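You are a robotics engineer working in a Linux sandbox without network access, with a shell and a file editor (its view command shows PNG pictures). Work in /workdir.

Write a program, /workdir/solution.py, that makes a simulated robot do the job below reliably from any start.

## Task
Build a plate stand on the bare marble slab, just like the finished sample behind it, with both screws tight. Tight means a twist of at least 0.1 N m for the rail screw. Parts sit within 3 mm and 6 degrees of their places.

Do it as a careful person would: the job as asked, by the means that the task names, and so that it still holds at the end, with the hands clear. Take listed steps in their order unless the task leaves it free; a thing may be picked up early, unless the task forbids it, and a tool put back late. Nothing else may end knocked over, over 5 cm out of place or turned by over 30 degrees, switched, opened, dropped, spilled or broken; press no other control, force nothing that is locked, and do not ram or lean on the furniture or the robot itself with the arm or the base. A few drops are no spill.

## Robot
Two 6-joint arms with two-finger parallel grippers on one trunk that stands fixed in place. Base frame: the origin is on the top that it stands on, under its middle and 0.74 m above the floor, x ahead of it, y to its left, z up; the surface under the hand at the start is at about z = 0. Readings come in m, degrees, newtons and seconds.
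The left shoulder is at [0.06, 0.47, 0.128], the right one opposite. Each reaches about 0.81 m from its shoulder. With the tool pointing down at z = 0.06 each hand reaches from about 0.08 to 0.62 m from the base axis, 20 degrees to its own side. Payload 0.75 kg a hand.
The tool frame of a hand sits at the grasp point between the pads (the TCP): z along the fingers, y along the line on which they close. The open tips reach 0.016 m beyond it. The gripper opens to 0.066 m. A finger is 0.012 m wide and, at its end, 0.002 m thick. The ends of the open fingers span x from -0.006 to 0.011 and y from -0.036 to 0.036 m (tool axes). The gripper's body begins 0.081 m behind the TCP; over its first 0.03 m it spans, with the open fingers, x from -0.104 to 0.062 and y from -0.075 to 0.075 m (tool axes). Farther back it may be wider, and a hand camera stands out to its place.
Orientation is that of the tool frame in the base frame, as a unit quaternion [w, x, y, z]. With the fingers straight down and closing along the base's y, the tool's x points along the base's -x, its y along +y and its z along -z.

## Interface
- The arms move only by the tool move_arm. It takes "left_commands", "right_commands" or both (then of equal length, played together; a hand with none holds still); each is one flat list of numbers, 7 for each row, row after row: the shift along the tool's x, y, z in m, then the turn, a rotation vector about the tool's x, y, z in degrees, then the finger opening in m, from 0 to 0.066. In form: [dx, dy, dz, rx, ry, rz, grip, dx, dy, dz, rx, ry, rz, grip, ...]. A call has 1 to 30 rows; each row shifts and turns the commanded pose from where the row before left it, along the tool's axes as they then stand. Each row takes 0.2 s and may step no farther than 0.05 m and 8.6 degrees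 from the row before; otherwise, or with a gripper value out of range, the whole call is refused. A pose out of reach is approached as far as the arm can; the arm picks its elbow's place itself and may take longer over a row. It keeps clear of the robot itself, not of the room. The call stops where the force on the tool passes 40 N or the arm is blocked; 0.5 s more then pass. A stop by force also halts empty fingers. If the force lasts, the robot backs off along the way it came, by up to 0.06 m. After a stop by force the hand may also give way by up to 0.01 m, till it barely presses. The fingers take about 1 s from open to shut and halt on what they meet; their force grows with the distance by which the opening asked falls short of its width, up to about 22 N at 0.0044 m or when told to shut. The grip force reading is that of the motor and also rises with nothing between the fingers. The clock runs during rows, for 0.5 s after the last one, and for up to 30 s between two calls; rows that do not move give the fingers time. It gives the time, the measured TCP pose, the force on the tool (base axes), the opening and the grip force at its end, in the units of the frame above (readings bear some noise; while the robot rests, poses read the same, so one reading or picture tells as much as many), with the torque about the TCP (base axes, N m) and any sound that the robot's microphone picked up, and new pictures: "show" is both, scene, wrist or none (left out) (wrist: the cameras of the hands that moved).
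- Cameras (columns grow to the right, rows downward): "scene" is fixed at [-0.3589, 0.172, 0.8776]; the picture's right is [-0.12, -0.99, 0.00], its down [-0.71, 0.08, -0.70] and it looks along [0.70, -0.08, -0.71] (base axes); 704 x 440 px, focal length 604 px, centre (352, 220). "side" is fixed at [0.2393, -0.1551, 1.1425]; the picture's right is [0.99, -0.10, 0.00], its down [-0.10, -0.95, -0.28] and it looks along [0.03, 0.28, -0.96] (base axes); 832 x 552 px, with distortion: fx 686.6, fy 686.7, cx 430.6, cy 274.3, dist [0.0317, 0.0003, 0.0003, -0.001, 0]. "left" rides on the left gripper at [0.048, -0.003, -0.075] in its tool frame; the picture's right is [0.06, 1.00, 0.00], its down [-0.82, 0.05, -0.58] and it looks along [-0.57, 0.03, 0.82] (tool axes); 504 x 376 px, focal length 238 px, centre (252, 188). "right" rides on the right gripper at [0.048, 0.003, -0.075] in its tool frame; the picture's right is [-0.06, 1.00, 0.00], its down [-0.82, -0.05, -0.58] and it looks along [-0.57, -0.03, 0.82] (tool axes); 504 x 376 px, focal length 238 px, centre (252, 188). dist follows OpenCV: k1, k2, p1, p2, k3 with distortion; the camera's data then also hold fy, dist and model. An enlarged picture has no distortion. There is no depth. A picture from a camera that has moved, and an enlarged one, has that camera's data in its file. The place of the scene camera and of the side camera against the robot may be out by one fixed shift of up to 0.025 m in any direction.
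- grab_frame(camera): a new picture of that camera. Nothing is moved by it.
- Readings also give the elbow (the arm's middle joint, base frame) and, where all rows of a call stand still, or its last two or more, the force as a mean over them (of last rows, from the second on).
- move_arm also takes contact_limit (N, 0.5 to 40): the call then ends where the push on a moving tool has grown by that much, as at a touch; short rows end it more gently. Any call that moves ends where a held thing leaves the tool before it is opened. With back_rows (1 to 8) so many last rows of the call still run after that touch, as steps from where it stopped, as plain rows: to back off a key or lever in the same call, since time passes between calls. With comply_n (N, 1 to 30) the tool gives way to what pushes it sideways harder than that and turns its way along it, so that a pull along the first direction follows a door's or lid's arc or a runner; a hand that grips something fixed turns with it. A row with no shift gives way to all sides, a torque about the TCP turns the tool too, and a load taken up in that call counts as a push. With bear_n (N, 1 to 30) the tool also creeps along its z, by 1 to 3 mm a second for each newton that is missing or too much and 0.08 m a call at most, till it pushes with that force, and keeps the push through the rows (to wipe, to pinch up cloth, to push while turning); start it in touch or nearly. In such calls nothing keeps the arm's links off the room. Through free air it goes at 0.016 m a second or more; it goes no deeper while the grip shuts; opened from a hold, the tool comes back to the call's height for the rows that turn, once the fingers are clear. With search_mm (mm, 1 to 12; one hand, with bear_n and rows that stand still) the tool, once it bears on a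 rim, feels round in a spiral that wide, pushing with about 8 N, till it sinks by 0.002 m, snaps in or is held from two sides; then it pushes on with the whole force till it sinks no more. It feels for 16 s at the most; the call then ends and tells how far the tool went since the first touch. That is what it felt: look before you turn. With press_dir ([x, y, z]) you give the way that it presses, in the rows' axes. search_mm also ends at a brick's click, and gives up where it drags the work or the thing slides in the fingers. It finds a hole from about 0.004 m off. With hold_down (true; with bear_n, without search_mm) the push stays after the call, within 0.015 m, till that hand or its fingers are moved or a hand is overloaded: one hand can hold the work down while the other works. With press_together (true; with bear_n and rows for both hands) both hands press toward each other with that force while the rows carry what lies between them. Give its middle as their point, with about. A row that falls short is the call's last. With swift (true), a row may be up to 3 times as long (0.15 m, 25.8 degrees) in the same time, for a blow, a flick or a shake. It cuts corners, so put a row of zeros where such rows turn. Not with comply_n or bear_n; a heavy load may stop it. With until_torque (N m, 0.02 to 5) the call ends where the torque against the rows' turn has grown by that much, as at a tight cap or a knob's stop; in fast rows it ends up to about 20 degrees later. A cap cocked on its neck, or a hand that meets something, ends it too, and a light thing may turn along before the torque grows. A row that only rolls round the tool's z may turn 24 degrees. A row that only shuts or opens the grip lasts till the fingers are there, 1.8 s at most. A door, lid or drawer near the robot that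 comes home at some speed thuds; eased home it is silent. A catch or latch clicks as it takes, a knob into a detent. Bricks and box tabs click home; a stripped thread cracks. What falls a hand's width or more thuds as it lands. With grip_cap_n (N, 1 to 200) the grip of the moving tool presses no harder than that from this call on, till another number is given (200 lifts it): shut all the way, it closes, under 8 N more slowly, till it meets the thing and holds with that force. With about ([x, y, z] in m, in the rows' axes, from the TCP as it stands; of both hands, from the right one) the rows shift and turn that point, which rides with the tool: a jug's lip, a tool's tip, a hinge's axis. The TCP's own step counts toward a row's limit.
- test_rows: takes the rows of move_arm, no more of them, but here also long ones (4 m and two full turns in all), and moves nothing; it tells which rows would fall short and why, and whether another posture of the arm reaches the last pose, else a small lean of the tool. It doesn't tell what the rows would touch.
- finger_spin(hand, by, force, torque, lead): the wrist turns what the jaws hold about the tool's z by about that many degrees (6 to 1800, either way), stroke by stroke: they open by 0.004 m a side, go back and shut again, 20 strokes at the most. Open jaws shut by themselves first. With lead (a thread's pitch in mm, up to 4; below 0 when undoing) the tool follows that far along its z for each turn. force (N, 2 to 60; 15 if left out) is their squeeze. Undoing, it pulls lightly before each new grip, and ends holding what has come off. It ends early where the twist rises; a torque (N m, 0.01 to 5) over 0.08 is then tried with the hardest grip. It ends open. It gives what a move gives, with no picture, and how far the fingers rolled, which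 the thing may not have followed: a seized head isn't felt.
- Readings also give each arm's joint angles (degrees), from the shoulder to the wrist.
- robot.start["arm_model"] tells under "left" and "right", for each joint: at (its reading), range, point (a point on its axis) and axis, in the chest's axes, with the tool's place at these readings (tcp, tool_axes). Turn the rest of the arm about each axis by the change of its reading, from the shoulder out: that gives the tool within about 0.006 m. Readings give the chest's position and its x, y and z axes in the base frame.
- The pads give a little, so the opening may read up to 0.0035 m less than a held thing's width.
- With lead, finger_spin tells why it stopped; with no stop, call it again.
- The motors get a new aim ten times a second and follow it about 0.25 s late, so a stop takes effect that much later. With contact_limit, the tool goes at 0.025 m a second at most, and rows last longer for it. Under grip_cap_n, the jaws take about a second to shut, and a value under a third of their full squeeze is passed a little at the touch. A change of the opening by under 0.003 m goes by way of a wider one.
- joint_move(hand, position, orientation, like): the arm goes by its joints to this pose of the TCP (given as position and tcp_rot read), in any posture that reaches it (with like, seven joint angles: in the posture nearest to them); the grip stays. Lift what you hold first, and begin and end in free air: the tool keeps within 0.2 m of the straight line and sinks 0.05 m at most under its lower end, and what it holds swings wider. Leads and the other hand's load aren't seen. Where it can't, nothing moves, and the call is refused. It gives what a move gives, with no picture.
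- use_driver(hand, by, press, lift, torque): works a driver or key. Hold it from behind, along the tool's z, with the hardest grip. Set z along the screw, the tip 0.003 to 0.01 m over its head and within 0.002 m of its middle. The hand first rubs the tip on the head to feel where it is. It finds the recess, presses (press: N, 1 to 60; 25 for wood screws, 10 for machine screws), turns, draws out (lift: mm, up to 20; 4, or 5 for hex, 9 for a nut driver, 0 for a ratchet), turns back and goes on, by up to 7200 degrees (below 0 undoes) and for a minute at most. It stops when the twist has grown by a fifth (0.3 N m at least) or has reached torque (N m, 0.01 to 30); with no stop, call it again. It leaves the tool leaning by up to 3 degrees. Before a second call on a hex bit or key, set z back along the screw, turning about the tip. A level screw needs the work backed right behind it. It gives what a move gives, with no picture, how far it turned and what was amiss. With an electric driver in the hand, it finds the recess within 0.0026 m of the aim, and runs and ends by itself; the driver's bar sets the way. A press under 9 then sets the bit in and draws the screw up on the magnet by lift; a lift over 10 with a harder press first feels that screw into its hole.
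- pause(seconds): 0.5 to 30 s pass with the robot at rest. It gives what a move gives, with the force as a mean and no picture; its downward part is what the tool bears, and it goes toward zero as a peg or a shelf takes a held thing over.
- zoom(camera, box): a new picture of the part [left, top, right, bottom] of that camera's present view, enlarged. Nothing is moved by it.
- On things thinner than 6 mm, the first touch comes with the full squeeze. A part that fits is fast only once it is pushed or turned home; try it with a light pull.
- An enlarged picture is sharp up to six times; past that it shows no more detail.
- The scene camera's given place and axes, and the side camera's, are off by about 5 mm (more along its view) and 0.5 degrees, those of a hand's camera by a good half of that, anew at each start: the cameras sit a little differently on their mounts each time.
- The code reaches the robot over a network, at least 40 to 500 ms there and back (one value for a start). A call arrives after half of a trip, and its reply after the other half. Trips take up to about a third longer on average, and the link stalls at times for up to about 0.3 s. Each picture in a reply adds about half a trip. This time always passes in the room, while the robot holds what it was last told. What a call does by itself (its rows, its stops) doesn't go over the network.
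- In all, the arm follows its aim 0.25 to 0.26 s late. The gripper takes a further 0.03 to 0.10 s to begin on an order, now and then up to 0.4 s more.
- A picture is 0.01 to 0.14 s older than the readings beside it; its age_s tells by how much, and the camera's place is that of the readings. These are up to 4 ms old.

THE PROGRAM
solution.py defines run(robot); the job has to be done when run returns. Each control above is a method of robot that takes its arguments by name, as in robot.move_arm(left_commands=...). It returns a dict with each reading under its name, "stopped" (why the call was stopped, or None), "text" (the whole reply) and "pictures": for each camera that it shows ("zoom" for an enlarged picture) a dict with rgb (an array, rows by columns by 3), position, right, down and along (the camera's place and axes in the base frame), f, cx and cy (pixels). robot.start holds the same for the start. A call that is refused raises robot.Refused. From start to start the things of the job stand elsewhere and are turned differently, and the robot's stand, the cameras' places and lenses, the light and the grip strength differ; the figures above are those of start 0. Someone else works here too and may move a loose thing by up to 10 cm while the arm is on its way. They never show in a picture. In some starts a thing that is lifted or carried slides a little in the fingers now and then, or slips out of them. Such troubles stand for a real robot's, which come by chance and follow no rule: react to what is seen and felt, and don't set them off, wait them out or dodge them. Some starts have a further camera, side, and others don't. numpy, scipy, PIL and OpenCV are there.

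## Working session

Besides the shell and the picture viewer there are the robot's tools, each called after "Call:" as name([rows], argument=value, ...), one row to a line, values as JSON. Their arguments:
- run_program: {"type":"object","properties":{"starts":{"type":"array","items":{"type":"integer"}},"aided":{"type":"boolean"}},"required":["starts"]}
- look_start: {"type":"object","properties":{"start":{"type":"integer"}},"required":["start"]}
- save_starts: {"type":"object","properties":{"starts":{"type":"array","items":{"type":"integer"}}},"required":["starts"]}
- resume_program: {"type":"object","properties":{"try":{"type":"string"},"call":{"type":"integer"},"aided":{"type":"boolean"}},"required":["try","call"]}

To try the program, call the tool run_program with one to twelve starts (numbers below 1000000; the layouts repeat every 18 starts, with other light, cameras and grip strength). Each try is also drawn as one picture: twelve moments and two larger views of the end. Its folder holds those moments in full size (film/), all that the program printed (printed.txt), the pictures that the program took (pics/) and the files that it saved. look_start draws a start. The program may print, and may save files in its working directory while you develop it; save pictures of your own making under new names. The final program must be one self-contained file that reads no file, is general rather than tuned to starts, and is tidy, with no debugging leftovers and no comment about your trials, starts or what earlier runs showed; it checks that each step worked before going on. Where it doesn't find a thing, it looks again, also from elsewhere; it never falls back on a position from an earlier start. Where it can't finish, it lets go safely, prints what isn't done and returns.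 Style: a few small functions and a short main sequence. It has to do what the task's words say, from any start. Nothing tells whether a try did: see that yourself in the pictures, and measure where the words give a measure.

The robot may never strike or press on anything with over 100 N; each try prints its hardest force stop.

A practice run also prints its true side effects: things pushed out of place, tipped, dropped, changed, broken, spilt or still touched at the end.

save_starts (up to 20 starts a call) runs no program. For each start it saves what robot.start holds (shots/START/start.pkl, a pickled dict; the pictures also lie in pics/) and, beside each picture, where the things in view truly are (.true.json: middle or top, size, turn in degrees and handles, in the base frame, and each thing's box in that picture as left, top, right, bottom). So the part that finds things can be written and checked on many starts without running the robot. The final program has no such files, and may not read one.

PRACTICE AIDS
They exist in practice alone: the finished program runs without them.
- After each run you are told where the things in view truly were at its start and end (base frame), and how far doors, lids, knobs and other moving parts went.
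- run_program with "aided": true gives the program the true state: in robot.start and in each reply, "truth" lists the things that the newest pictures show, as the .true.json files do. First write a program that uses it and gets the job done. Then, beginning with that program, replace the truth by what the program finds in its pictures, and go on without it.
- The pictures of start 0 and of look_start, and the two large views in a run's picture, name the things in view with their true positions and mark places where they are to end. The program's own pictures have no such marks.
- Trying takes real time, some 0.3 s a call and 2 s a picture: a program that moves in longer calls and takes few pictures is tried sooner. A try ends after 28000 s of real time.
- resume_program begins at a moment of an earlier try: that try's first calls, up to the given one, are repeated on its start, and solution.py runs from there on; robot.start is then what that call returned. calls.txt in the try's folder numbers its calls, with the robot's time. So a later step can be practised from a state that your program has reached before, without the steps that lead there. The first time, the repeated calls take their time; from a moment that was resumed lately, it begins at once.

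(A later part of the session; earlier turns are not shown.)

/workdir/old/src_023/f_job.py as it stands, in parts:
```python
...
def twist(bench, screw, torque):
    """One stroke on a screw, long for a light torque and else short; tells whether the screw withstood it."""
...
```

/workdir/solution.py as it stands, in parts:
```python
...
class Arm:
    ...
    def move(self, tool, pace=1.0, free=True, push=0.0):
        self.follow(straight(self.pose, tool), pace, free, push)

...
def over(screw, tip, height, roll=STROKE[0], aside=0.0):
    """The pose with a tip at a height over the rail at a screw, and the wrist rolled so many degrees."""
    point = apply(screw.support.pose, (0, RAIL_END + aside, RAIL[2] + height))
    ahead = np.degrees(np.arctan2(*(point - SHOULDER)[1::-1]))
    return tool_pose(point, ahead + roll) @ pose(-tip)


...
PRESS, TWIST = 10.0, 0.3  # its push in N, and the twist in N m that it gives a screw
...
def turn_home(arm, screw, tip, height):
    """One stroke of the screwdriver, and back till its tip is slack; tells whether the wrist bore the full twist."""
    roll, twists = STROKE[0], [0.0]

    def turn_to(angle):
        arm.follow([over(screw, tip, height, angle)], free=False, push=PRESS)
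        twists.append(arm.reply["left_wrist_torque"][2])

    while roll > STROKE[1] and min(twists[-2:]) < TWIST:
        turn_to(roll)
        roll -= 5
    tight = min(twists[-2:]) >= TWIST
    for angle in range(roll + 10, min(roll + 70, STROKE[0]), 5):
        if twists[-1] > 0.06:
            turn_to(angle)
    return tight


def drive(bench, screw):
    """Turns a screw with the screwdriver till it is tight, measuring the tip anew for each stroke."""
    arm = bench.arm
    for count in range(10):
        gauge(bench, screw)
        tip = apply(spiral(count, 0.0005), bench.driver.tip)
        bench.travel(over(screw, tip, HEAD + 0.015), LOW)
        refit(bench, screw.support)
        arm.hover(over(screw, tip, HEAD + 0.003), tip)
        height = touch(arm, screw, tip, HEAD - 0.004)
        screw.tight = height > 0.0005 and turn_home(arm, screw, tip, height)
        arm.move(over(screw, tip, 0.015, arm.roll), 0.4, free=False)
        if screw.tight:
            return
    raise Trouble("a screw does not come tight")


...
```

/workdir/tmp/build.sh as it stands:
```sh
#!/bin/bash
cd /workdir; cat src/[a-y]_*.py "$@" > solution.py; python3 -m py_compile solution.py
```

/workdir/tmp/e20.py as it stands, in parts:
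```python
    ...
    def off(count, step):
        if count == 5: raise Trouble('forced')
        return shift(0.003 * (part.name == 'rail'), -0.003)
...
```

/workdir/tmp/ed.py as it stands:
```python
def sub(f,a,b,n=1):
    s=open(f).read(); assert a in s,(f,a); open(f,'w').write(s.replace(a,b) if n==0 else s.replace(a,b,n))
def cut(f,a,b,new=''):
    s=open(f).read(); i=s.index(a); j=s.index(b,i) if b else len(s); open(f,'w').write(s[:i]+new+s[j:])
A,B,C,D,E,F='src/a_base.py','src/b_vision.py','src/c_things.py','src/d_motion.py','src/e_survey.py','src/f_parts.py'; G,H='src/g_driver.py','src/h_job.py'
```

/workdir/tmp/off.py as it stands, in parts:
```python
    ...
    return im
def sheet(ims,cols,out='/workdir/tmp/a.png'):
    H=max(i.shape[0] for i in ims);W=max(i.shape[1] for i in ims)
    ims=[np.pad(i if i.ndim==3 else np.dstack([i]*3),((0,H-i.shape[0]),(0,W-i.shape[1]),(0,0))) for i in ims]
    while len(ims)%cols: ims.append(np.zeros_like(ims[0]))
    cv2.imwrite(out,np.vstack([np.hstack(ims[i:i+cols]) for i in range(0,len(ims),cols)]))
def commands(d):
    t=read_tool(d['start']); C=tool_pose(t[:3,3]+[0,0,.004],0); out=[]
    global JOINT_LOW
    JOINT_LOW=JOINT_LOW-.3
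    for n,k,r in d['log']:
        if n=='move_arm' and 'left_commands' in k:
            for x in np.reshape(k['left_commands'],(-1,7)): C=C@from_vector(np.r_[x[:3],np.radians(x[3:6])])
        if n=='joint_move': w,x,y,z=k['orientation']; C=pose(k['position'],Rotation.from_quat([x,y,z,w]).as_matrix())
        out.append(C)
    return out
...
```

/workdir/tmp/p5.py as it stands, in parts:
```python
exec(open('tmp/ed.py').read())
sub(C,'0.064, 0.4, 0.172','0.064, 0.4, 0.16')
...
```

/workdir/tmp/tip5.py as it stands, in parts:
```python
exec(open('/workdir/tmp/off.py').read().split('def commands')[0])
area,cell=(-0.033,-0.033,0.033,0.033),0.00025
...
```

```bash
cd /workdir; python3 - <<'E'
exec(open('tmp/ed.py').read())
sub(G,'''and back till its tip is slack; tells whether the wrist bore the full twist."""''','''and back till its tip is slack; gives the twist that the wrist came to bear."""''')
sub(G,'''    tight = min(twists[-2:]) >= TWIST
''','''    borne = min(twists[-2:])
''')
sub(G,'''    return tight
''','''    return borne
''')
sub(G,'''        screw.tight = height > 0.0005 and turn_home(arm, screw, tip, height)
        arm.move(over(screw, tip, 0.015, arm.roll), 0.4, free=False)
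        if screw.tight:
            return
''','''        twist = turn_home(arm, screw, tip, height) if height > 0.0005 else 0.0
        screw.tight = twist >= TWIST
        arm.move(over(screw, tip, 0.015, arm.roll), 0.4, free=False)
        if screw.tight:
            return print(f"A screw is tight, with a twist of {twist:.2f} N m.")
''')
E
tmp/build.sh; python3 - <<'E'
import ast,collections,re
s=open('/workdir/solution.py').read(); t=ast.parse(s)
use=collections.Counter(n.id for n in ast.walk(t) if isinstance(n,ast.Name) and isinstance(n.ctx,ast.Load))+collections.Counter(n.attr for n in ast.walk(t) if isinstance(n,ast.Attribute) and isinstance(n.ctx,ast.Load))
defs={n.name for n in ast.walk(t) if isinstance(n,(ast.FunctionDef,ast.ClassDef))}|{n.id for n in ast.walk(t) if isinstance(n,ast.Name) and isinstance(n.ctx,ast.Store)}|{n.attr for n in ast.walk(t) if isinstance(n,ast.Attribute) and isinstance(n.ctx,ast.Store)}|{(a.asname or a.name) for n in ast.walk(t) if isinstance(n,(ast.Import,ast.ImportFrom)) for a in n.names}|{n.arg for n in ast.walk(t) if isinstance(n,ast.arg)}
print('unused',[d for d in defs if not use[d]])
import builtins
print('undefined',{n.id for n in ast.walk(t) if isinstance(n,ast.Name) and n.id not in defs and not hasattr(builtins,n.id)})
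print(len(s.split('\n')),[ (i,len(l)) for i,l in enumerate(s.split('\n')) if len(l)>120])
print(sorted(((n.end_lineno-n.lineno+1,n.name) for n in ast.walk(t) if isinstance(n,ast.FunctionDef)),reverse=True)[:6])
print(re.findall(r'.*(?:open\(|truth|pickle|start \d).*',s))
E
grep -n "#" solution.py | cut -c1-150
```

```text
unused ['_', 'run']
undefined {'trouble'}
1498 []
[(30, 'grasp'), (21, 'insert'), (21, '__init__'), (19, 'find_edges'), (18, 'survey'), (18, 'run_down')]
[]
15:# Sizes in m. Poses are 4 x 4 matrices; the frame of a part lies in the middle of its underside.
28:# ---------------------------------------------------------------- geometry
75:# ---------------------------------------------------------------- arm
294:# ---------------------------------------------------------------- pictures
296:# How what lies outside an edge differs from the inside: in brightness, in red over blue, in strength of colour.
536:# ---------------------------------------------------------------- things
750:# ---------------------------------------------------------------- moving among the things
858:# ---------------------------------------------------------------- calibrating on the slab, and finding the parts
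982:# ---------------------------------------------------------------- taking a part
1100:# ---------------------------------------------------------------- putting it in its place
1182:# ---------------------------------------------------------------- running the screws down by hand
1184:STROKE = (135, -135)  # the wrist's roll in degrees at the start and at the end of a stroke
1185:HEAD, BESIDE = 0.004, -0.015  # the height of a screw's head, and where the rail is touched beside it
1253:# ---------------------------------------------------------------- the screwdriver
1255:PRESS, TWIST = 10.0, 0.3  # its push in N, and the twist in N m that it gives a screw
1256:SLACK = np.radians(8.5)  # how far askew the pads let it lie
1420:# ---------------------------------------------------------------- the job
```

```bash
cd /workdir; python3 - <<'E'
exec(open('tmp/ed.py').read())
sub(G,'''            return print(f"A screw is tight, with a twist of {twist:.2f} N m.")
''','''            print(f"A screw is tight, with a twist of {twist:.2f} N m.")
            return
''')
E
tmp/build.sh; cp solution.py old/solution_1215.py; cp -r src old/src_1215; tail -25 solution.py
```

```text
def build(bench):
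    park_right_arm(bench.arm.robot)
    study_slab(bench)
    survey(bench, [bench.beaker, *bench.rails, bench.block])
    for part in (bench.beaker, *bench.rails):
        attempt(mount, bench, part)
    for screw in bench.screws:
        attempt(mount, bench, screw)
        attempt(run_down, bench, screw)
    attempt(tighten, bench)
    for peg in bench.pegs:
        attempt(mount, bench, peg)
    bench.travel(PARKED, HIGH)


def run(robot):
    bench = Bench(Arm(robot))
    try:
        build(bench)
    except (Trouble, robot.Refused) as trouble:
        undone = [f"placing a {part.name}" for part in bench.parts if not part.placed]
        undone += ["tightening a screw" for screw in bench.screws if not screw.tight]
        print(f"Stopped ({trouble}). Not done:", ", ".join(undone))
        with suppress(Trouble, robot.Refused):
            set_aside(bench)
```

Call:
run_program(starts=[200,201,202,203,204,205,206,207,208,209,210,211])

```text
start 200: the program ran to its end; ended at 1212 s after 755 calls; force stops 0; side effects: none; picture: runs/060_start200/film.png
truly, at the start (base frame, m): beech rail middle [0.082, 0.241, 0.01], turned -112.0 degrees; short peg middle [0.299, 0.454, 0.039], turned 87.0 degrees; short peg middle [0.298, 0.418, 0.039], turned 87.0 degrees; short peg middle [0.296, 0.382, 0.039], turned 87.0 degrees; short peg middle [0.294, 0.346, 0.039], turned 87.0 degrees; short peg middle [0.292, 0.31, 0.039], turned 87.0 degrees; beech rail middle [0.464, 0.287, 0.01], turned -106.0 degrees; long peg middle [0.347, 0.451, 0.059], turned 87.0 degrees; long peg middle [0.345, 0.416, 0.059], turned 87.0 degrees; long peg middle [0.344, 0.38, 0.059], turned 87.0 degrees; long peg middle [0.342, 0.344, 0.059], turned 87.0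 degrees; long peg middle [0.34, 0.308, 0.059], turned 87.0 degrees; cutlery beaker middle [0.491, 0.096, 0.043], turned 83.0 degrees; rail screw middle [0.29, 0.27, 0.022], turned 87.0 degrees; rail screw middle [0.338, 0.268, 0.022], turned 87.0 degrees; filter bowl middle [0.36, -0.428, 0.08], turned -90.0 degrees
truly, at the end (base frame, m): beech rail middle [0.306, 0.03, 0.028], turned -90.0 degrees; short peg middle [0.307, -0.046, 0.056], turned 104.0 degrees; short peg middle [0.307, -0.008, 0.056], turned 92.0 degrees; short peg middle [0.306, 0.03, 0.056], turned 91.0 degrees; short peg middle [0.306, 0.068, 0.055], turned 108.0 degrees; short peg middle [0.306, 0.106, 0.055], turned 46.0 degrees; beech rail middle [0.391, 0.031, 0.028], turned -90.0 degrees; long peg middle [0.391, -0.045, 0.076], turned 111.0 degrees; long peg middle [0.391, -0.007, 0.076], turned 92.0 degrees; long peg middle [0.391, 0.031, 0.076], turned 94.0 degrees; long peg middle [0.391, 0.069, 0.076], turned 91.0 degrees; long peg middle [0.391, 0.106, 0.075], turned 45.0 degrees; cutlery beaker middle [0.35, -0.121, 0.061], turned 70.0 degrees; rail screw middle [0.306, 0.134, 0.026], turned 14.0 degrees; rail screw middle [0.39, 0.135, 0.026], turned -112.0 degrees; filter bowl middle [0.36, -0.428, 0.08], turned -90.0 degrees
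That did not work: the screwdriver slipped out
A screw is tight, with a twist of 0.31 N m.
A screw is tight, with a twist of 0.39 N m.

start 201: the program ran to its end; ended at 1166 s after 750 calls; force stops 0; side effects: none; picture: runs/060_start201/film.png
truly, at the start (base frame, m): beech rail middle [0.369, 0.336, 0.01], turned -80.0 degrees; short peg middle [0.222, 0.416, 0.039], turned 68.0 degrees; short peg middle [0.209, 0.383, 0.039], turned 68.0 degrees; short peg middle [0.195, 0.349, 0.039], turned 68.0 degrees; short peg middle [0.182, 0.316, 0.039], turned 68.0 degrees; short peg middle [0.169, 0.282, 0.039], turned 68.0 degrees; beech rail middle [0.501, 0.375, 0.01], turned -70.0 degrees; long peg middle [0.267, 0.398, 0.059], turned 68.0 degrees; long peg middle [0.253, 0.365, 0.059], turned 68.0 degrees; long peg middle [0.24, 0.331, 0.059], turned 68.0 degrees; long peg middle [0.227, 0.298, 0.059], turned 68.0 degrees; long peg middle [0.213, 0.265, 0.059], turned 68.0 degrees; cutlery beaker middle [0.537, 0.137, 0.043], turned 82.0 degrees; rail screw middle [0.154, 0.245, 0.022], turned 68.0 degrees; rail screw middle [0.199, 0.227, 0.022], turned 68.0 degrees; bare marble slab middle [0.35, 0.0, 0.016], turned -90.0 degrees
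truly, at the end (base frame, m): beech rail middle [0.308, 0.03, 0.028], turned -90.0 degrees; short peg middle [0.308, -0.047, 0.056], turned -46.0 degrees; short peg middle [0.308, -0.009, 0.056], turned 90.0 degrees; short peg middle [0.308, 0.03, 0.056], turned 90.0 degrees; short peg middle [0.308, 0.067, 0.056], turned 105.0 degrees; short peg middle [0.308, 0.106, 0.055], turned 60.0 degrees; beech rail middle [0.392, 0.03, 0.028], turned -90.0 degrees; long peg middle [0.392, -0.046, 0.076], turned 113.0 degrees; long peg middle [0.392, -0.008, 0.076], turned 90.0 degrees; long peg middle [0.392, 0.03, 0.076], turned 90.0 degrees; long peg middle [0.392, 0.068, 0.076], turned 91.0 degrees; long peg middle [0.392, 0.106, 0.075], turned 45.0 degrees; cutlery beaker middle [0.35, -0.121, 0.061], turned 54.0 degrees; rail screw middle [0.307, 0.134, 0.026], turned 25.0 degrees; rail screw middle [0.391, 0.134, 0.026], turned -107.0 degrees; filter bowl middle [0.36, -0.428, 0.08], turned -90.0 degrees
A screw is tight, with a twist of 0.31 N m.
A screw is tight, with a twist of 0.34 N m.

start 202: the program ran to its end; ended at 704 s after 404 calls; force stops 0; side effects: none; picture: runs/060_start202/film.png
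truly, at the start (base frame, m): beech rail middle [0.39, 0.305, 0.01], turned -90.0 degrees; short peg middle [0.283, 0.45, 0.039], turned 91.0 degrees; short peg middle [0.283, 0.414, 0.039], turned 91.0 degrees; short peg middle [0.284, 0.378, 0.039], turned 91.0 degrees; short peg middle [0.285, 0.342, 0.039], turned 91.0 degrees; short peg middle [0.286, 0.306, 0.039], turned 91.0 degrees; beech rail middle [0.515, 0.365, 0.01], turned 116.0 degrees; long peg middle [0.331, 0.452, 0.059], turned 91.0 degrees; long peg middle [0.331, 0.416, 0.059], turned 91.0 degrees; long peg middle [0.332, 0.38, 0.059], turned 91.0 degrees; long peg middle [0.333, 0.344, 0.059], turned 91.0 degrees; long peg middle [0.334, 0.308, 0.059], turned 91.0 degrees; cutlery beaker middle [0.491, 0.203, 0.043], turned 139.0 degrees; rail screw middle [0.287, 0.266, 0.022], turned 91.0 degrees; rail screw middle [0.335, 0.268, 0.022], turned 91.0 degrees; filter bowl middle [0.36, -0.428, 0.08], turned -90.0 degrees
truly, at the end (base frame, m): beech rail middle [0.391, 0.03, 0.028], turned 90.0 degrees; short peg middle [0.282, 0.451, 0.039], turned 91.0 degrees; short peg middle [0.283, 0.415, 0.039], turned 91.0 degrees; short peg middle [0.283, 0.379, 0.039], turned 91.0 degrees; short peg middle [0.284, 0.343, 0.039], turned 91.0 degrees; short peg middle [0.284, 0.307, 0.039], turned 91.0 degrees; beech rail middle [0.307, 0.03, 0.028], turned 90.0 degrees; long peg middle [0.33, 0.452, 0.059], turned 91.0 degrees; long peg middle [0.331, 0.416, 0.059], turned 91.0 degrees; long peg middle [0.331, 0.38, 0.059], turned 91.0 degrees; long peg middle [0.332, 0.344, 0.059], turned 91.0 degrees; long peg middle [0.332, 0.308, 0.059], turned 91.0 degrees; cutlery beaker middle [0.35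, -0.121, 0.061], turned 108.0 degrees; rail screw middle [0.306, 0.134, 0.026], turned 67.0 degrees; rail screw middle [0.39, 0.134, 0.026], turned -71.0 degrees; filter bowl middle [0.36, -0.428, 0.08], turned -90.0 degrees
That did not work: stopped in row 3 (left hand): the held thing left the tool; the commanded pose is now the measured one
That did not work: the screwdriver is not where it was
That did not work: the hand can't get at the screwdriver
That did not work: the hand can't get at the screwdriver
That did not work: the hand can't get at the screwdriver
That did not work: the hand can't get at the screwdriver
Stopped (giving up). Not done: placing a peg, placing a peg, placing a peg, placing a peg, placing a peg, placing a peg, placing a peg, placing a peg, placing a peg, placing a peg, tightening a screw, tightening a screw

start 203: the program ran to its end; ended at 1184 s after 783 calls; force stops 0; side effects: none; picture: runs/060_start203/film.png
truly, at the start (base frame, m): beech rail middle [0.361, 0.354, 0.01], turned -94.0 degrees; short peg middle [0.179, 0.393, 0.039], turned 91.0 degrees; short peg middle [0.179, 0.357, 0.039], turned 91.0 degrees; short peg middle [0.18, 0.321, 0.039], turned 91.0 degrees; short peg middle [0.18, 0.285, 0.039], turned 91.0 degrees; short peg middle [0.181, 0.249, 0.039], turned 91.0 degrees; beech rail middle [0.505, 0.309, 0.01], turned -71.0 degrees; long peg middle [0.227, 0.393, 0.059], turned 91.0 degrees; long peg middle [0.227, 0.357, 0.059], turned 91.0 degrees; long peg middle [0.228, 0.321, 0.059], turned 91.0 degrees; long peg middle [0.228, 0.285, 0.059], turned 91.0 degrees; long peg middle [0.229, 0.249, 0.059], turned 91.0 degrees; cutlery beaker middle [0.491, 0.115, 0.043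], turned -62.0 degrees; rail screw middle [0.181, 0.209, 0.022], turned 91.0 degrees; rail screw middle [0.229, 0.209, 0.022], turned 91.0 degrees; filter bowl middle [0.36, -0.428, 0.08], turned -90.0 degrees
truly, at the end (base frame, m): beech rail middle [0.392, 0.03, 0.028], turned -90.0 degrees; short peg middle [0.308, -0.046, 0.056], turned 73.0 degrees; short peg middle [0.308, -0.007, 0.056], turned 91.0 degrees; short peg middle [0.308, 0.031, 0.056], turned 105.0 degrees; short peg middle [0.309, 0.068, 0.056], turned 105.0 degrees; short peg middle [0.309, 0.106, 0.055], turned 87.0 degrees; beech rail middle [0.309, 0.031, 0.028], turned -90.0 degrees; long peg middle [0.392, -0.046, 0.076], turned 114.0 degrees; long peg middle [0.392, -0.008, 0.076], turned 91.0 degrees; long peg middle [0.392, 0.03, 0.076], turned 91.0 degrees; long peg middle [0.392, 0.068, 0.076], turned 92.0 degrees; long peg middle [0.391, 0.106, 0.075], turned 59.0 degrees; cutlery beaker middle [0.35, -0.121, 0.061], turned -77.0 degrees; rail screw middle [0.308, 0.135, 0.026], turned 39.0 degrees; rail screw middle [0.392, 0.135, 0.026], turned -104.0 degrees; filter bowl middle [0.36, -0.428, 0.08], turned -90.0 degrees
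A screw is tight, with a twist of 0.30 N m.
A screw is tight, with a twist of 0.34 N m.

start 204: the program ran to its end; ended at 1247 s after 733 calls; force stops 0; side effects: none; picture: runs/060_start204/film.png
truly, at the start (base frame, m): beech rail middle [0.236, 0.393, 0.01], turned 64.0 degrees; short peg middle [0.415, 0.391, 0.039], turned 65.0 degrees; short peg middle [0.399, 0.358, 0.039], turned 65.0 degrees; short peg middle [0.384, 0.325, 0.039], turned 65.0 degrees; short peg middle [0.369, 0.293, 0.039], turned 65.0 degrees; short peg middle [0.353, 0.26, 0.039], turned 65.0 degrees; beech rail middle [0.539, 0.296, 0.01], turned -85.0 degrees; long peg middle [0.458, 0.37, 0.059], turned 65.0 degrees; long peg middle [0.443, 0.338, 0.059], turned 65.0 degrees; long peg middle [0.427, 0.305, 0.059], turned 65.0 degrees; long peg middle [0.412, 0.272, 0.059], turned 65.0 degrees; long peg middle [0.397, 0.24, 0.059], turned 65.0 degrees; cutlery beaker middle [0.483, 0.12, 0.043], turned -61.0 degrees; rail screw middle [0.336, 0.224, 0.022], turned 65.0 degrees; rail screw middle [0.38, 0.204, 0.022], turned 65.0 degrees; bare marble slab middle [0.35, 0.0, 0.016], turned -90.0 degrees
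truly, at the end (base frame, m): beech rail middle [0.392, 0.031, 0.028], turned -90.0 degrees; short peg middle [0.307, -0.045, 0.056], turned -45.0 degrees; short peg middle [0.307, -0.008, 0.056], turned -45.0 degrees; short peg middle [0.306, 0.031, 0.056], turned -44.0 degrees; short peg middle [0.306, 0.068, 0.056], turned -44.0 degrees; short peg middle [0.306, 0.106, 0.055], turned 30.0 degrees; beech rail middle [0.306, 0.03, 0.028], turned -90.0 degrees; long peg middle [0.392, -0.045, 0.076], turned 121.0 degrees; long peg middle [0.392, -0.007, 0.076], turned -60.0 degrees; long peg middle [0.392, 0.031, 0.076], turned 92.0 degrees; long peg middle [0.391, 0.069, 0.076], turned -45.0 degrees; long peg middle [0.391, 0.107, 0.075], turned 30.0 degrees; cutlery beaker middle [0.35, -0.121, 0.061], turned -72.0 degrees; rail screw middle [0.307, 0.135, 0.026], turned 24.0 degrees; rail screw middle [0.391, 0.135, 0.026], turned -111.0 degrees; filter bowl middle [0.36, -0.428, 0.08], turned -90.0 degrees
That did not work: the beaker is not where it was
A screw is tight, with a twist of 0.35 N m.
A screw is tight, with a twist of 0.34 N m.

start 205: the program ran to its end; ended at 1376 s after 863 calls; force stops 0; side effects: none; picture: runs/060_start205/film.png
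truly, at the start (base frame, m): beech rail middle [0.524, 0.302, 0.01], turned 107.0 degrees; short peg middle [0.266, 0.426, 0.039], turned 88.0 degrees; short peg middle [0.265, 0.39, 0.039], turned 88.0 degrees; short peg middle [0.263, 0.354, 0.039], turned 88.0 degrees; short peg middle [0.262, 0.318, 0.039], turned 88.0 degrees; short peg middle [0.26, 0.282, 0.039], turned 88.0 degrees; beech rail middle [0.404, 0.311, 0.01], turned -83.0 degrees; long peg middle [0.314, 0.424, 0.059], turned 88.0 degrees; long peg middle [0.313, 0.388, 0.059], turned 88.0 degrees; long peg middle [0.311, 0.353, 0.059], turned 88.0 degrees; long peg middle [0.31, 0.317, 0.059], turned 88.0 degrees; long peg middle [0.308, 0.281, 0.059], turned 88.0 degrees; cutlery beaker middle [0.545, 0.123, 0.043], turned 69.0 degrees; rail screw middle [0.259, 0.243, 0.022], turned 88.0 degrees; rail screw middle [0.307, 0.241, 0.022], turned 88.0 degrees; filter bowl middle [0.36, -0.428, 0.08], turned -90.0 degrees
truly, at the end (base frame, m): beech rail middle [0.391, 0.031, 0.028], turned 90.0 degrees; short peg middle [0.307, -0.046, 0.056], turned 106.0 degrees; short peg middle [0.306, -0.008, 0.056], turned 106.0 degrees; short peg middle [0.306, 0.03, 0.056], turned 106.0 degrees; short peg middle [0.305, 0.068, 0.055], turned 106.0 degrees; short peg middle [0.305, 0.106, 0.055], turned 77.0 degrees; beech rail middle [0.306, 0.03, 0.028], turned -89.0 degrees; long peg middle [0.391, -0.045, 0.076], turned 126.0 degrees; long peg middle [0.391, -0.007, 0.076], turned 107.0 degrees; long peg middle [0.391, 0.031, 0.076], turned 91.0 degrees; long peg middle [0.391, 0.069, 0.076], turned 92.0 degrees; long peg middle [0.39, 0.107, 0.075], turned 49.0 degrees; cutlery beaker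 middle [0.35, -0.12, 0.061], turned 39.0 degrees; rail screw middle [0.305, 0.135, 0.026], turned 15.0 degrees; rail screw middle [0.389, 0.135, 0.026], turned -107.0 degrees; filter bowl middle [0.36, -0.428, 0.08], turned -90.0 degrees
That did not work: the fingers missed the head of the screw
A screw is tight, with a twist of 0.31 N m.
A screw is tight, with a twist of 0.34 N m.

start 206: the program ran to its end; ended at 1068 s after 719 calls; force stops 0; side effects: none; picture: runs/060_start206/film.png
truly, at the start (base frame, m): beech rail middle [0.374, 0.387, 0.01], turned 94.0 degrees; short peg middle [0.268, 0.4, 0.039], turned 57.0 degrees; short peg middle [0.249, 0.369, 0.039], turned 57.0 degrees; short peg middle [0.229, 0.339, 0.039], turned 57.0 degrees; short peg middle [0.21, 0.309, 0.039], turned 57.0 degrees; short peg middle [0.19, 0.279, 0.039], turned 57.0 degrees; beech rail middle [0.543, 0.38, 0.01], turned -71.0 degrees; long peg middle [0.309, 0.373, 0.059], turned 57.0 degrees; long peg middle [0.289, 0.343, 0.059], turned 57.0 degrees; long peg middle [0.27, 0.313, 0.059], turned 57.0 degrees; long peg middle [0.25, 0.283, 0.059], turned 57.0 degrees; long peg middle [0.23, 0.253, 0.059], turned 57.0 degrees; cutlery beaker middle [0.43, 0.216, 0.043], turned 29.0 degrees; rail screw middle [0.168, 0.245, 0.022], turned 57.0 degrees; rail screw middle [0.209, 0.219, 0.022], turned 57.0 degrees; filter bowl middle [0.36, -0.428, 0.08], turned -90.0 degrees
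truly, at the end (base frame, m): beech rail middle [0.308, 0.03, 0.028], turned 90.0 degrees; short peg middle [0.307, -0.046, 0.056], turned -45.0 degrees; short peg middle [0.308, -0.008, 0.056], turned -45.0 degrees; short peg middle [0.307, 0.03, 0.056], turned 105.0 degrees; short peg middle [0.308, 0.068, 0.056], turned 90.0 degrees; short peg middle [0.308, 0.106, 0.055], turned 45.0 degrees; beech rail middle [0.392, 0.03, 0.028], turned -90.0 degrees; long peg middle [0.392, -0.046, 0.076], turned 126.0 degrees; long peg middle [0.392, -0.008, 0.076], turned -76.0 degrees; long peg middle [0.392, 0.03, 0.076], turned 89.0 degrees; long peg middle [0.392, 0.068, 0.075], turned 95.0 degrees; long peg middle [0.392, 0.106, 0.075], turned 30.0 degrees; cutlery beaker middle [0.35, -0.122, 0.061], turned -2.0 degrees; rail screw middle [0.307, 0.134, 0.026], turned 20.0 degrees; rail screw middle [0.391, 0.134, 0.026], turned -120.0 degrees; filter bowl middle [0.36, -0.428, 0.08], turned -90.0 degrees
A screw is tight, with a twist of 0.46 N m.
A screw is tight, with a twist of 0.39 N m.

start 207: the program ran to its end; ended at 1414 s after 1031 calls; force stops 0; side effects: none; picture: runs/060_start207/film.png
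truly, at the start (base frame, m): beech rail middle [0.312, 0.397, 0.01], turned -97.0 degrees; short peg middle [0.075, 0.361, 0.039], turned 91.0 degrees; short peg middle [0.075, 0.325, 0.039], turned 91.0 degrees; short peg middle [0.075, 0.289, 0.039], turned 91.0 degrees; short peg middle [0.076, 0.253, 0.039], turned 91.0 degrees; short peg middle [0.076, 0.217, 0.039], turned 91.0 degrees; beech rail middle [0.402, 0.431, 0.01], turned -92.0 degrees; long peg middle [0.123, 0.361, 0.059], turned 91.0 degrees; long peg middle [0.123, 0.325, 0.059], turned 91.0 degrees; long peg middle [0.123, 0.289, 0.059], turned 91.0 degrees; long peg middle [0.124, 0.253, 0.059], turned 91.0 degrees; long peg middle [0.124, 0.217, 0.059], turned 91.0 degrees; cutlery beaker middle [0.389, 0.232, 0.043], turned -122.0 degrees; rail screw middle [0.077, 0.177, 0.022], turned 91.0 degrees; rail screw middle [0.125, 0.177, 0.022], turned 91.0 degrees; filter bowl middle [0.26, -0.482, 0.08], turned -85.0 degrees
truly, at the end (base frame, m): beech rail middle [0.209, 0.081, 0.028], turned -90.0 degrees; short peg middle [0.208, 0.005, 0.056], turned 104.0 degrees; short peg middle [0.209, 0.043, 0.056], turned 105.0 degrees; short peg middle [0.208, 0.081, 0.056], turned 104.0 degrees; short peg middle [0.209, 0.119, 0.056], turned 105.0 degrees; short peg middle [0.209, 0.157, 0.055], turned 102.0 degrees; beech rail middle [0.292, 0.081, 0.028], turned -90.0 degrees; long peg middle [0.293, 0.005, 0.076], turned 105.0 degrees; long peg middle [0.292, 0.042, 0.076], turned 104.0 degrees; long peg middle [0.292, 0.081, 0.076], turned 106.0 degrees; long peg middle [0.292, 0.119, 0.076], turned 105.0 degrees; long peg middle [0.292, 0.157, 0.075], turned 91.0 degrees; cutlery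 beaker middle [0.25, -0.07, 0.061], turned -166.0 degrees; rail screw middle [0.209, 0.185, 0.026], turned 67.0 degrees; rail screw middle [0.293, 0.185, 0.026], turned -82.0 degrees; filter bowl middle [0.26, -0.482, 0.08], turned -85.0 degrees
A screw is tight, with a twist of 0.38 N m.
A screw is tight, with a twist of 0.37 N m.

start 208: the program ran to its end; ended at 1436 s after 917 calls; force stops 0; side effects: none; picture: runs/060_start208/film.png
truly, at the start (base frame, m): beech rail middle [0.163, 0.13, 0.01], turned -60.0 degrees; short peg middle [0.271, 0.4, 0.039], turned 90.0 degrees; short peg middle [0.271, 0.364, 0.039], turned 90.0 degrees; short peg middle [0.271, 0.328, 0.039], turned 90.0 degrees; short peg middle [0.271, 0.292, 0.039], turned 90.0 degrees; short peg middle [0.271, 0.256, 0.039], turned 90.0 degrees; beech rail middle [0.531, 0.31, 0.01], turned -92.0 degrees; long peg middle [0.319, 0.4, 0.059], turned 90.0 degrees; long peg middle [0.319, 0.364, 0.059], turned 90.0 degrees; long peg middle [0.319, 0.328, 0.059], turned 90.0 degrees; long peg middle [0.319, 0.292, 0.059], turned 90.0 degrees; long peg middle [0.319, 0.256, 0.059], turned 90.0 degrees; cutlery beaker middle [0.414, 0.271, 0.043], turned 158.0 degrees; rail screw middle [0.271, 0.216, 0.022], turned 90.0 degrees; rail screw middle [0.319, 0.216, 0.022], turned 90.0 degrees; filter bowl middle [0.36, -0.428, 0.08], turned -90.0 degrees
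truly, at the end (base frame, m): beech rail middle [0.308, 0.029, 0.028], turned -90.0 degrees; short peg middle [0.308, -0.047, 0.056], turned 107.0 degrees; short peg middle [0.309, -0.009, 0.056], turned 91.0 degrees; short peg middle [0.308, 0.029, 0.056], turned 91.0 degrees; short peg middle [0.308, 0.067, 0.055], turned 90.0 degrees; short peg middle [0.308, 0.106, 0.055], turned 75.0 degrees; beech rail middle [0.393, 0.029, 0.028], turned -90.0 degrees; long peg middle [0.393, -0.047, 0.076], turned 111.0 degrees; long peg middle [0.393, -0.009, 0.076], turned 107.0 degrees; long peg middle [0.393, 0.029, 0.076], turned 91.0 degrees; long peg middle [0.394, 0.066, 0.076], turned 90.0 degrees; long peg middle [0.394, 0.105, 0.075], turned 62.0 degrees; cutlery beaker middle [0.351, -0.122, 0.061], turned -158.0 degrees; rail screw middle [0.309, 0.133, 0.026], turned 14.0 degrees; rail screw middle [0.393, 0.133, 0.026], turned -112.0 degrees; filter bowl middle [0.36, -0.428, 0.08], turned -90.0 degrees
That did not work: stopped in row 12 (left hand): the held thing left the tool; the commanded pose is now the measured one
A screw is tight, with a twist of 0.30 N m.
A screw is tight, with a twist of 0.35 N m.

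start 209: the program ran to its end; ended at 1323 s after 883 calls; force stops 0; side effects: none; picture: runs/060_start209/film.png
truly, at the start (base frame, m): beech rail middle [0.357, 0.329, 0.01], turned -110.0 degrees; short peg middle [0.179, 0.417, 0.039], turned 84.0 degrees; short peg middle [0.175, 0.381, 0.039], turned 84.0 degrees; short peg middle [0.171, 0.346, 0.039], turned 84.0 degrees; short peg middle [0.167, 0.31, 0.039], turned 84.0 degrees; short peg middle [0.164, 0.274, 0.039], turned 84.0 degrees; beech rail middle [0.476, 0.317, 0.01], turned -70.0 degrees; long peg middle [0.227, 0.412, 0.059], turned 84.0 degrees; long peg middle [0.223, 0.376, 0.059], turned 84.0 degrees; long peg middle [0.219, 0.341, 0.059], turned 84.0 degrees; long peg middle [0.215, 0.305, 0.059], turned 84.0 degrees; long peg middle [0.211, 0.269, 0.059], turned 84.0 degrees; cutlery beaker middle [0.518, 0.149, 0.043], turned -29.0 degrees; rail screw middle [0.159, 0.234, 0.022], turned 84.0 degrees; rail screw middle [0.207, 0.229, 0.022], turned 84.0 degrees; filter bowl middle [0.36, -0.428, 0.08], turned -90.0 degrees
truly, at the end (base frame, m): beech rail middle [0.393, 0.03, 0.028], turned -90.0 degrees; short peg middle [0.27, -0.048, 0.023], turned -83.0 degrees; short peg middle [0.308, -0.008, 0.056], turned 75.0 degrees; short peg middle [0.308, 0.03, 0.056], turned 105.0 degrees; short peg middle [0.308, 0.068, 0.056], turned 90.0 degrees; short peg middle [0.308, 0.106, 0.055], turned 75.0 degrees; beech rail middle [0.308, 0.03, 0.028], turned -90.0 degrees; long peg middle [0.393, -0.046, 0.076], turned 120.0 degrees; long peg middle [0.393, -0.008, 0.076], turned 105.0 degrees; long peg middle [0.393, 0.03, 0.076], turned 76.0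 degrees; long peg middle [0.393, 0.068, 0.075], turned 91.0 degrees; long peg middle [0.394, 0.106, 0.075], turned 78.0 degrees; cutlery beaker middle [0.35, -0.12, 0.061], turned -59.0 degrees; rail screw middle [0.309, 0.134, 0.026], turned 39.0 degrees; rail screw middle [0.393, 0.134, 0.026], turned -118.0 degrees; filter bowl middle [0.36, -0.428, 0.08], turned -90.0 degrees
That did not work: the rail is not where it was
A screw is tight, with a twist of 0.31 N m.
A screw is tight, with a twist of 0.30 N m.
That did not work: the peg is not seen in the fingers
That did not work: the peg is not seen in the fingers
That did not work: the peg is not seen in the fingers

start 210: the program ran to its end; ended at 2761 s after 2004 calls; force stops 0; side effects: none; picture: runs/060_start210/film.png
truly, at the start (base frame, m): beech rail middle [0.483, 0.345, 0.01], turned 42.0 degrees; short peg middle [0.251, 0.384, 0.039], turned 101.0 degrees; short peg middle [0.258, 0.349, 0.039], turned 101.0 degrees; short peg middle [0.265, 0.313, 0.039], turned 101.0 degrees; short peg middle [0.272, 0.278, 0.039], turned 101.0 degrees; short peg middle [0.278, 0.243, 0.039], turned 101.0 degrees; beech rail middle [0.129, 0.123, 0.01], turned 79.0 degrees; long peg middle [0.298, 0.393, 0.059], turned 101.0 degrees; long peg middle [0.305, 0.358, 0.059], turned 101.0 degrees; long peg middle [0.312, 0.322, 0.059], turned 101.0 degrees; long peg middle [0.319, 0.287, 0.059], turned 101.0 degrees; long peg middle [0.325, 0.252, 0.059], turned 101.0 degrees; cutlery beaker middle [0.531, 0.118, 0.043], turned 162.0 degrees; rail screw middle [0.286, 0.203, 0.022], turned 101.0 degrees; rail screw middle [0.333, 0.212, 0.022], turned 101.0 degrees; filter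 bowl middle [0.36, -0.428, 0.08], turned -90.0 degrees
truly, at the end (base frame, m): beech rail middle [0.393, 0.03, 0.028], turned -90.0 degrees; short peg middle [0.308, -0.046, 0.056], turned 105.0 degrees; short peg middle [0.309, -0.008, 0.056], turned 90.0 degrees; short peg middle [0.309, 0.03, 0.056], turned 90.0 degrees; short peg middle [0.309, 0.068, 0.056], turned 90.0 degrees; short peg middle [0.309, 0.106, 0.055], turned 75.0 degrees; beech rail middle [0.309, 0.03, 0.028], turned 89.0 degrees; long peg middle [0.393, -0.046, 0.076], turned 114.0 degrees; long peg middle [0.393, -0.008, 0.076], turned 90.0 degrees; long peg middle [0.393, 0.03, 0.076], turned 90.0 degrees; long peg middle [0.394, 0.068, 0.076], turned 91.0 degrees; long peg middle [0.394, 0.106, 0.075], turned 90.0 degrees; cutlery beaker middle [0.351, -0.122, 0.061], turned 131.0 degrees; rail screw middle [0.309, 0.134, 0.026], turned 39.0 degrees; rail screw middle [0.393, 0.134, 0.026], turned -112.0 degrees; filter bowl middle [0.36, -0.428, 0.08], turned -90.0 degrees
That did not work: a screw does not come tight
A screw is tight, with a twist of 0.35 N m.
A screw is tight, with a twist of 0.34 N m.

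start 211: the program ran to its end; ended at 1274 s after 713 calls; force stops 0; side effects: none; picture: runs/060_start211/film.png
truly, at the start (base frame, m): beech rail middle [0.241, 0.297, 0.01], turned 104.0 degrees; short peg middle [0.061, 0.277, 0.039], turned 100.0 degrees; short peg middle [0.067, 0.241, 0.039], turned 100.0 degrees; short peg middle [0.073, 0.206, 0.039], turned 100.0 degrees; short peg middle [0.079, 0.17, 0.039], turned 100.0 degrees; short peg middle [0.085, 0.135, 0.039], turned 100.0 degrees; beech rail middle [0.369, 0.375, 0.01], turned 62.0 degrees; long peg middle [0.108, 0.285, 0.059], turned 100.0 degrees; long peg middle [0.114, 0.249, 0.059], turned 100.0 degrees; long peg middle [0.12, 0.214, 0.059], turned 100.0 degrees; long peg middle [0.126, 0.178, 0.059], turned 100.0 degrees; long peg middle [0.132, 0.143, 0.059], turned 100.0 degrees; cutlery beaker middle [0.419, 0.185, 0.043], turned 97.0 degrees; rail screw middle [0.092, 0.095, 0.022], turned 100.0 degrees; rail screw middle [0.139, 0.103, 0.022], turned 100.0 degrees; filter bowl middle [0.26, -0.428, 0.08], turned -90.0 degrees
truly, at the end (base frame, m): beech rail middle [0.292, 0.031, 0.028], turned 90.0 degrees; short peg middle [0.207, -0.046, 0.056], turned 119.0 degrees; short peg middle [0.207, -0.008, 0.056], turned 120.0 degrees; short peg middle [0.207, 0.03, 0.056], turned 119.0 degrees; short peg middle [0.207, 0.068, 0.056], turned 105.0 degrees; short peg middle [0.207, 0.106, 0.055], turned 105.0 degrees; beech rail middle [0.207, 0.03, 0.028], turned -90.0 degrees; long peg middle [0.292, -0.045, 0.076], turned 120.0 degrees; long peg middle [0.292, -0.007, 0.076], turned 93.0 degrees; long peg middle [0.292, 0.031, 0.076],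 turned 106.0 degrees; long peg middle [0.291, 0.069, 0.076], turned 149.0 degrees; long peg middle [0.291, 0.107, 0.075], turned 109.0 degrees; cutlery beaker middle [0.25, -0.121, 0.061], turned 68.0 degrees; rail screw middle [0.206, 0.134, 0.026], turned 66.0 degrees; rail screw middle [0.29, 0.135, 0.026], turned -83.0 degrees; filter bowl middle [0.26, -0.428, 0.08], turned -90.0 degrees
A screw is tight, with a twist of 0.34 N m.
A screw is tight, with a twist of 0.34 N m.
```

```bash
cd /workdir; ls runs/060_start202/pics | tail -32 | tr '\n' ' '; echo; ls runs/060_start209/pics | tail -50 | grep png | tr '\n' ' '; echo; ls runs/060_start210/pics | grep -c png; ls runs/060_start202/film; cat runs/060_start202/pics/$(ls runs/060_start202/pics | grep json | tail -1) | head -c 600
```

```text
366_left.json 366_left.png 383_left.json 383_left.png 385_left.json 385_left.png 389_left.json 389_left.png 392_left.json 392_left.png 408_left.json 408_left.png 415_left.json 415_left.png 418_left.json 418_left.png 424_left.json 424_left.png 427_left.json 427_left.png 433_left.json 433_left.png 436_left.json 436_left.png 442_left.json 442_left.png 445_left.json 445_left.png 447_left.json 447_left.png 449_left.json 449_left.png 
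699_left.png 707_left.png 710_left.png 719_left.png 731_left.png 783_left.png 792_left.png 807_left.png 813_left.png 823_left.png 829_left.png 835_left.png 850_left.png 856_left.png 864_left.png 872_left.png 877_left.png 886_left.png 898_left.png 903_left.png 911_left.png 919_left.png 924_left.png 934_left.png 944_left.png 
257
00_0s.png
01_25s.png
02_67s.png
03_92s.png
04_129s.png
05_161s.png
06_226s.png
07_292s.png
08_404s.png
09_501s.png
10_651s.png
11_704s.png
{"position": [0.3891, 0.0986, 0.2621], "right": [0.7736, 0.6249, 0.1056], "down": [0.3938, -0.6045, 0.6926], "along": [0.4966, -0.4942, -0.7137], "f": 238.4, "cx": 252.0, "cy": 188.0, "age_s": 0.022}
```

View /workdir/runs/060_start202/film.png

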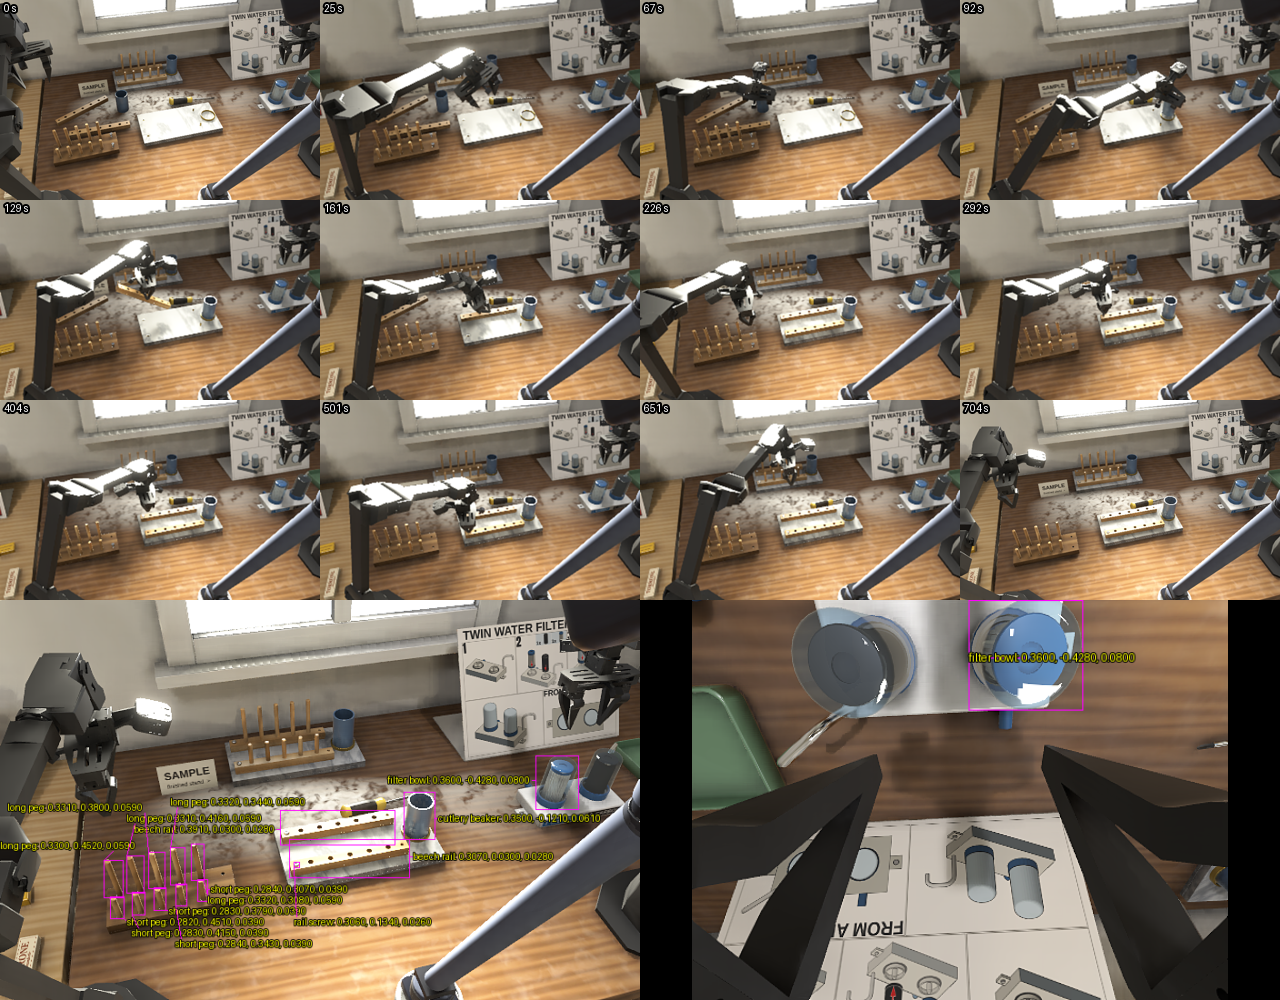

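```bash
cd /workdir; cat > tmp/pics.py <<'E'
import sys,glob,cv2,numpy as np
exec('def sheet'+open('/workdir/tmp/off.py').read().split('def sheet')[1].split('def commands')[0])
run=glob.glob('/workdir/runs/'+sys.argv[1]+'*')[0]; ims=[]
for a in sys.argv[4:]:
    f=glob.glob(f'{run}/pics/{int(a):03d}_*.png')[0]; im=cv2.imread(f); k=float(sys.argv[3]); im=cv2.resize(im,None,fx=k,fy=k,interpolation=cv2.INTER_AREA)
    cv2.putText(im,a,(4,16),0,.6,(0,255,255),2); ims.append(im)
sheet(ims,int(sys.argv[2]))
E
python3 tmp/pics.py 060_start202 4 0.63 383 385 389 392 408 415 447 449; cp tmp/a.png tmp/b.png; sed -n '335,404p' runs/060_start202/calls.txt | tr '\n' ';' | sed 's/move_arm/m/g'; ls runs/060_start209/pics | grep png | sort -n | tail -24 | tr '\n' ' '
```

```text
335 607.4 s m;336 608.2 s m;337 610.0 s m;338 610.9 s m;339 612.1 s test_rows;340 614.0 s m;341 615.3 s m;342 616.2 s m;343 617.8 s m;344 618.7 s m;345 620.1 s m;346 621.6 s m;347 623.2 s m;348 624.7 s m;349 626.8 s m;350 628.3 s m;351 629.5 s m;352 630.6 s m;353 631.9 s m;354 633.8 s m;355 634.7 s joint_move;356 634.9 s test_rows;357 636.2 s m;358 637.7 s m;359 639.0 s m;360 639.9 s m;361 641.1 s m;362 642.2 s m;363 643.9 s m;364 644.8 s joint_move;365 646.1 s m;366 648.0 s m;367 648.9 s m;368 650.7 s m;369 651.6 s m;370 653.7 s m;371 654.8 s m;372 656.5 s m;373 657.4 s joint_move;374 659.2 s m;375 660.1 s m;376 661.9 s m;377 663.2 s m;378 664.1 s m;379 666.2 s m;380 667.3 s m;381 669.0 s m;382 670.0 s joint_move;383 671.7 s m;384 672.6 s m;385 674.4 s m;386 675.7 s m;387 676.6 s m;388 678.6 s m;389 679.7 s m;390 681.4 s m;391 682.3 s joint_move;392 684.0 s m;393 684.9 s m;394 686.6 s m;395 687.5 s m;396 691.0 s m;397 691.9 s m;398 693.9 s m;399 694.8 s m;400 696.9 s m;401 698.0 s m;402 699.7 s m;403 700.6 s joint_move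;404 703.7 s m;707_left.png 710_left.png 719_left.png 731_left.png 783_left.png 792_left.png 807_left.png 813_left.png 823_left.png 829_left.png 835_left.png 850_left.png 856_left.png 864_left.png 872_left.png 877_left.png 886_left.png 898_left.png 903_left.png 911_left.png 919_left.png 924_left.png 934_left.png 944_left.png 
```

View /workdir/tmp/b.png

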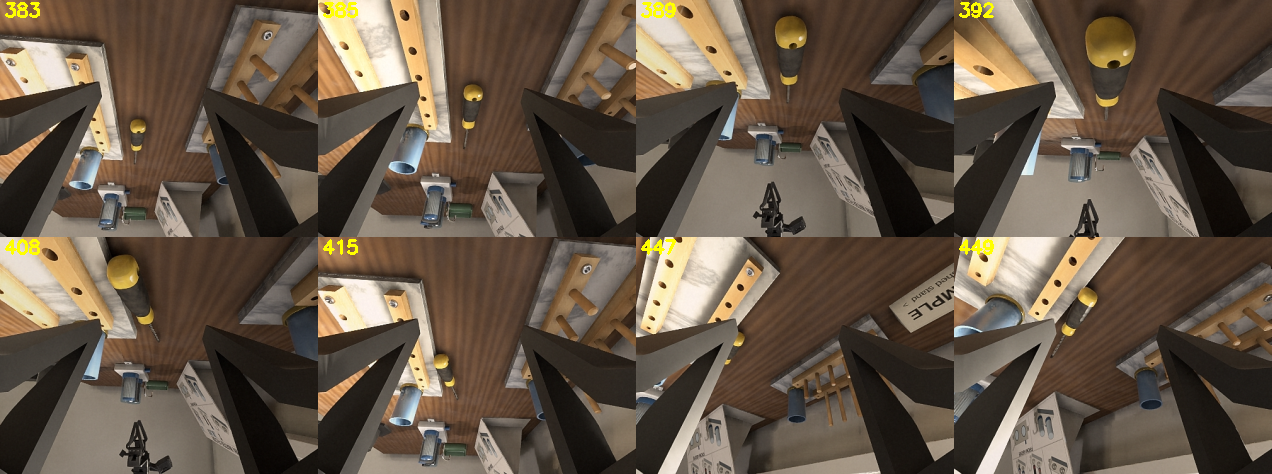

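```bash
cd /workdir; ls runs/060_start209/pics | grep png | sort -n | wc -l; python3 tmp/pics.py 060_start209 4 0.63 872 877 886 898 903 911 919 924 934 944; sed -n '815,883p' runs/060_start209/calls.txt | tr '\n' ';' | sed 's/ s move_arm//g'
```

```text
129
815 1222.4;816 1223.2;817 1225.0;818 1226.4;819 1227.8;820 1229.1;821 1230.9;822 1232.2;823 1235.2;824 1236.1;825 1237.9;826 1239.3;827 1241.0;828 1242.4;829 1244.0;830 1245.5;831 1246.7;832 1248.0;833 1250.0;834 1251.7;835 1252.9;836 1253.7;837 1254.5 s test_rows;838 1255.8;839 1258.6;840 1259.8;841 1260.7;842 1262.5;843 1263.9;844 1265.3;845 1266.8;846 1268.6;847 1269.9;848 1272.6;849 1273.4;850 1275.2;851 1276.6;852 1277.8;853 1279.1;854 1281.2;855 1282.8;856 1284.1;857 1285.0;858 1285.7 s test_rows;859 1286.9;860 1289.4;861 1290.6;862 1291.4;863 1293.2;864 1294.7;865 1296.1;866 1297.5;867 1299.4;868 1300.7;869 1302.9;870 1304.2;871 1305.0;872 1306.8;873 1308.3;874 1309.9;875 1311.4;876 1312.6;877 1313.8;878 1315.1;879 1316.7;880 1318.0;881 1318.8;882 1320.2;883 1323.0;
```

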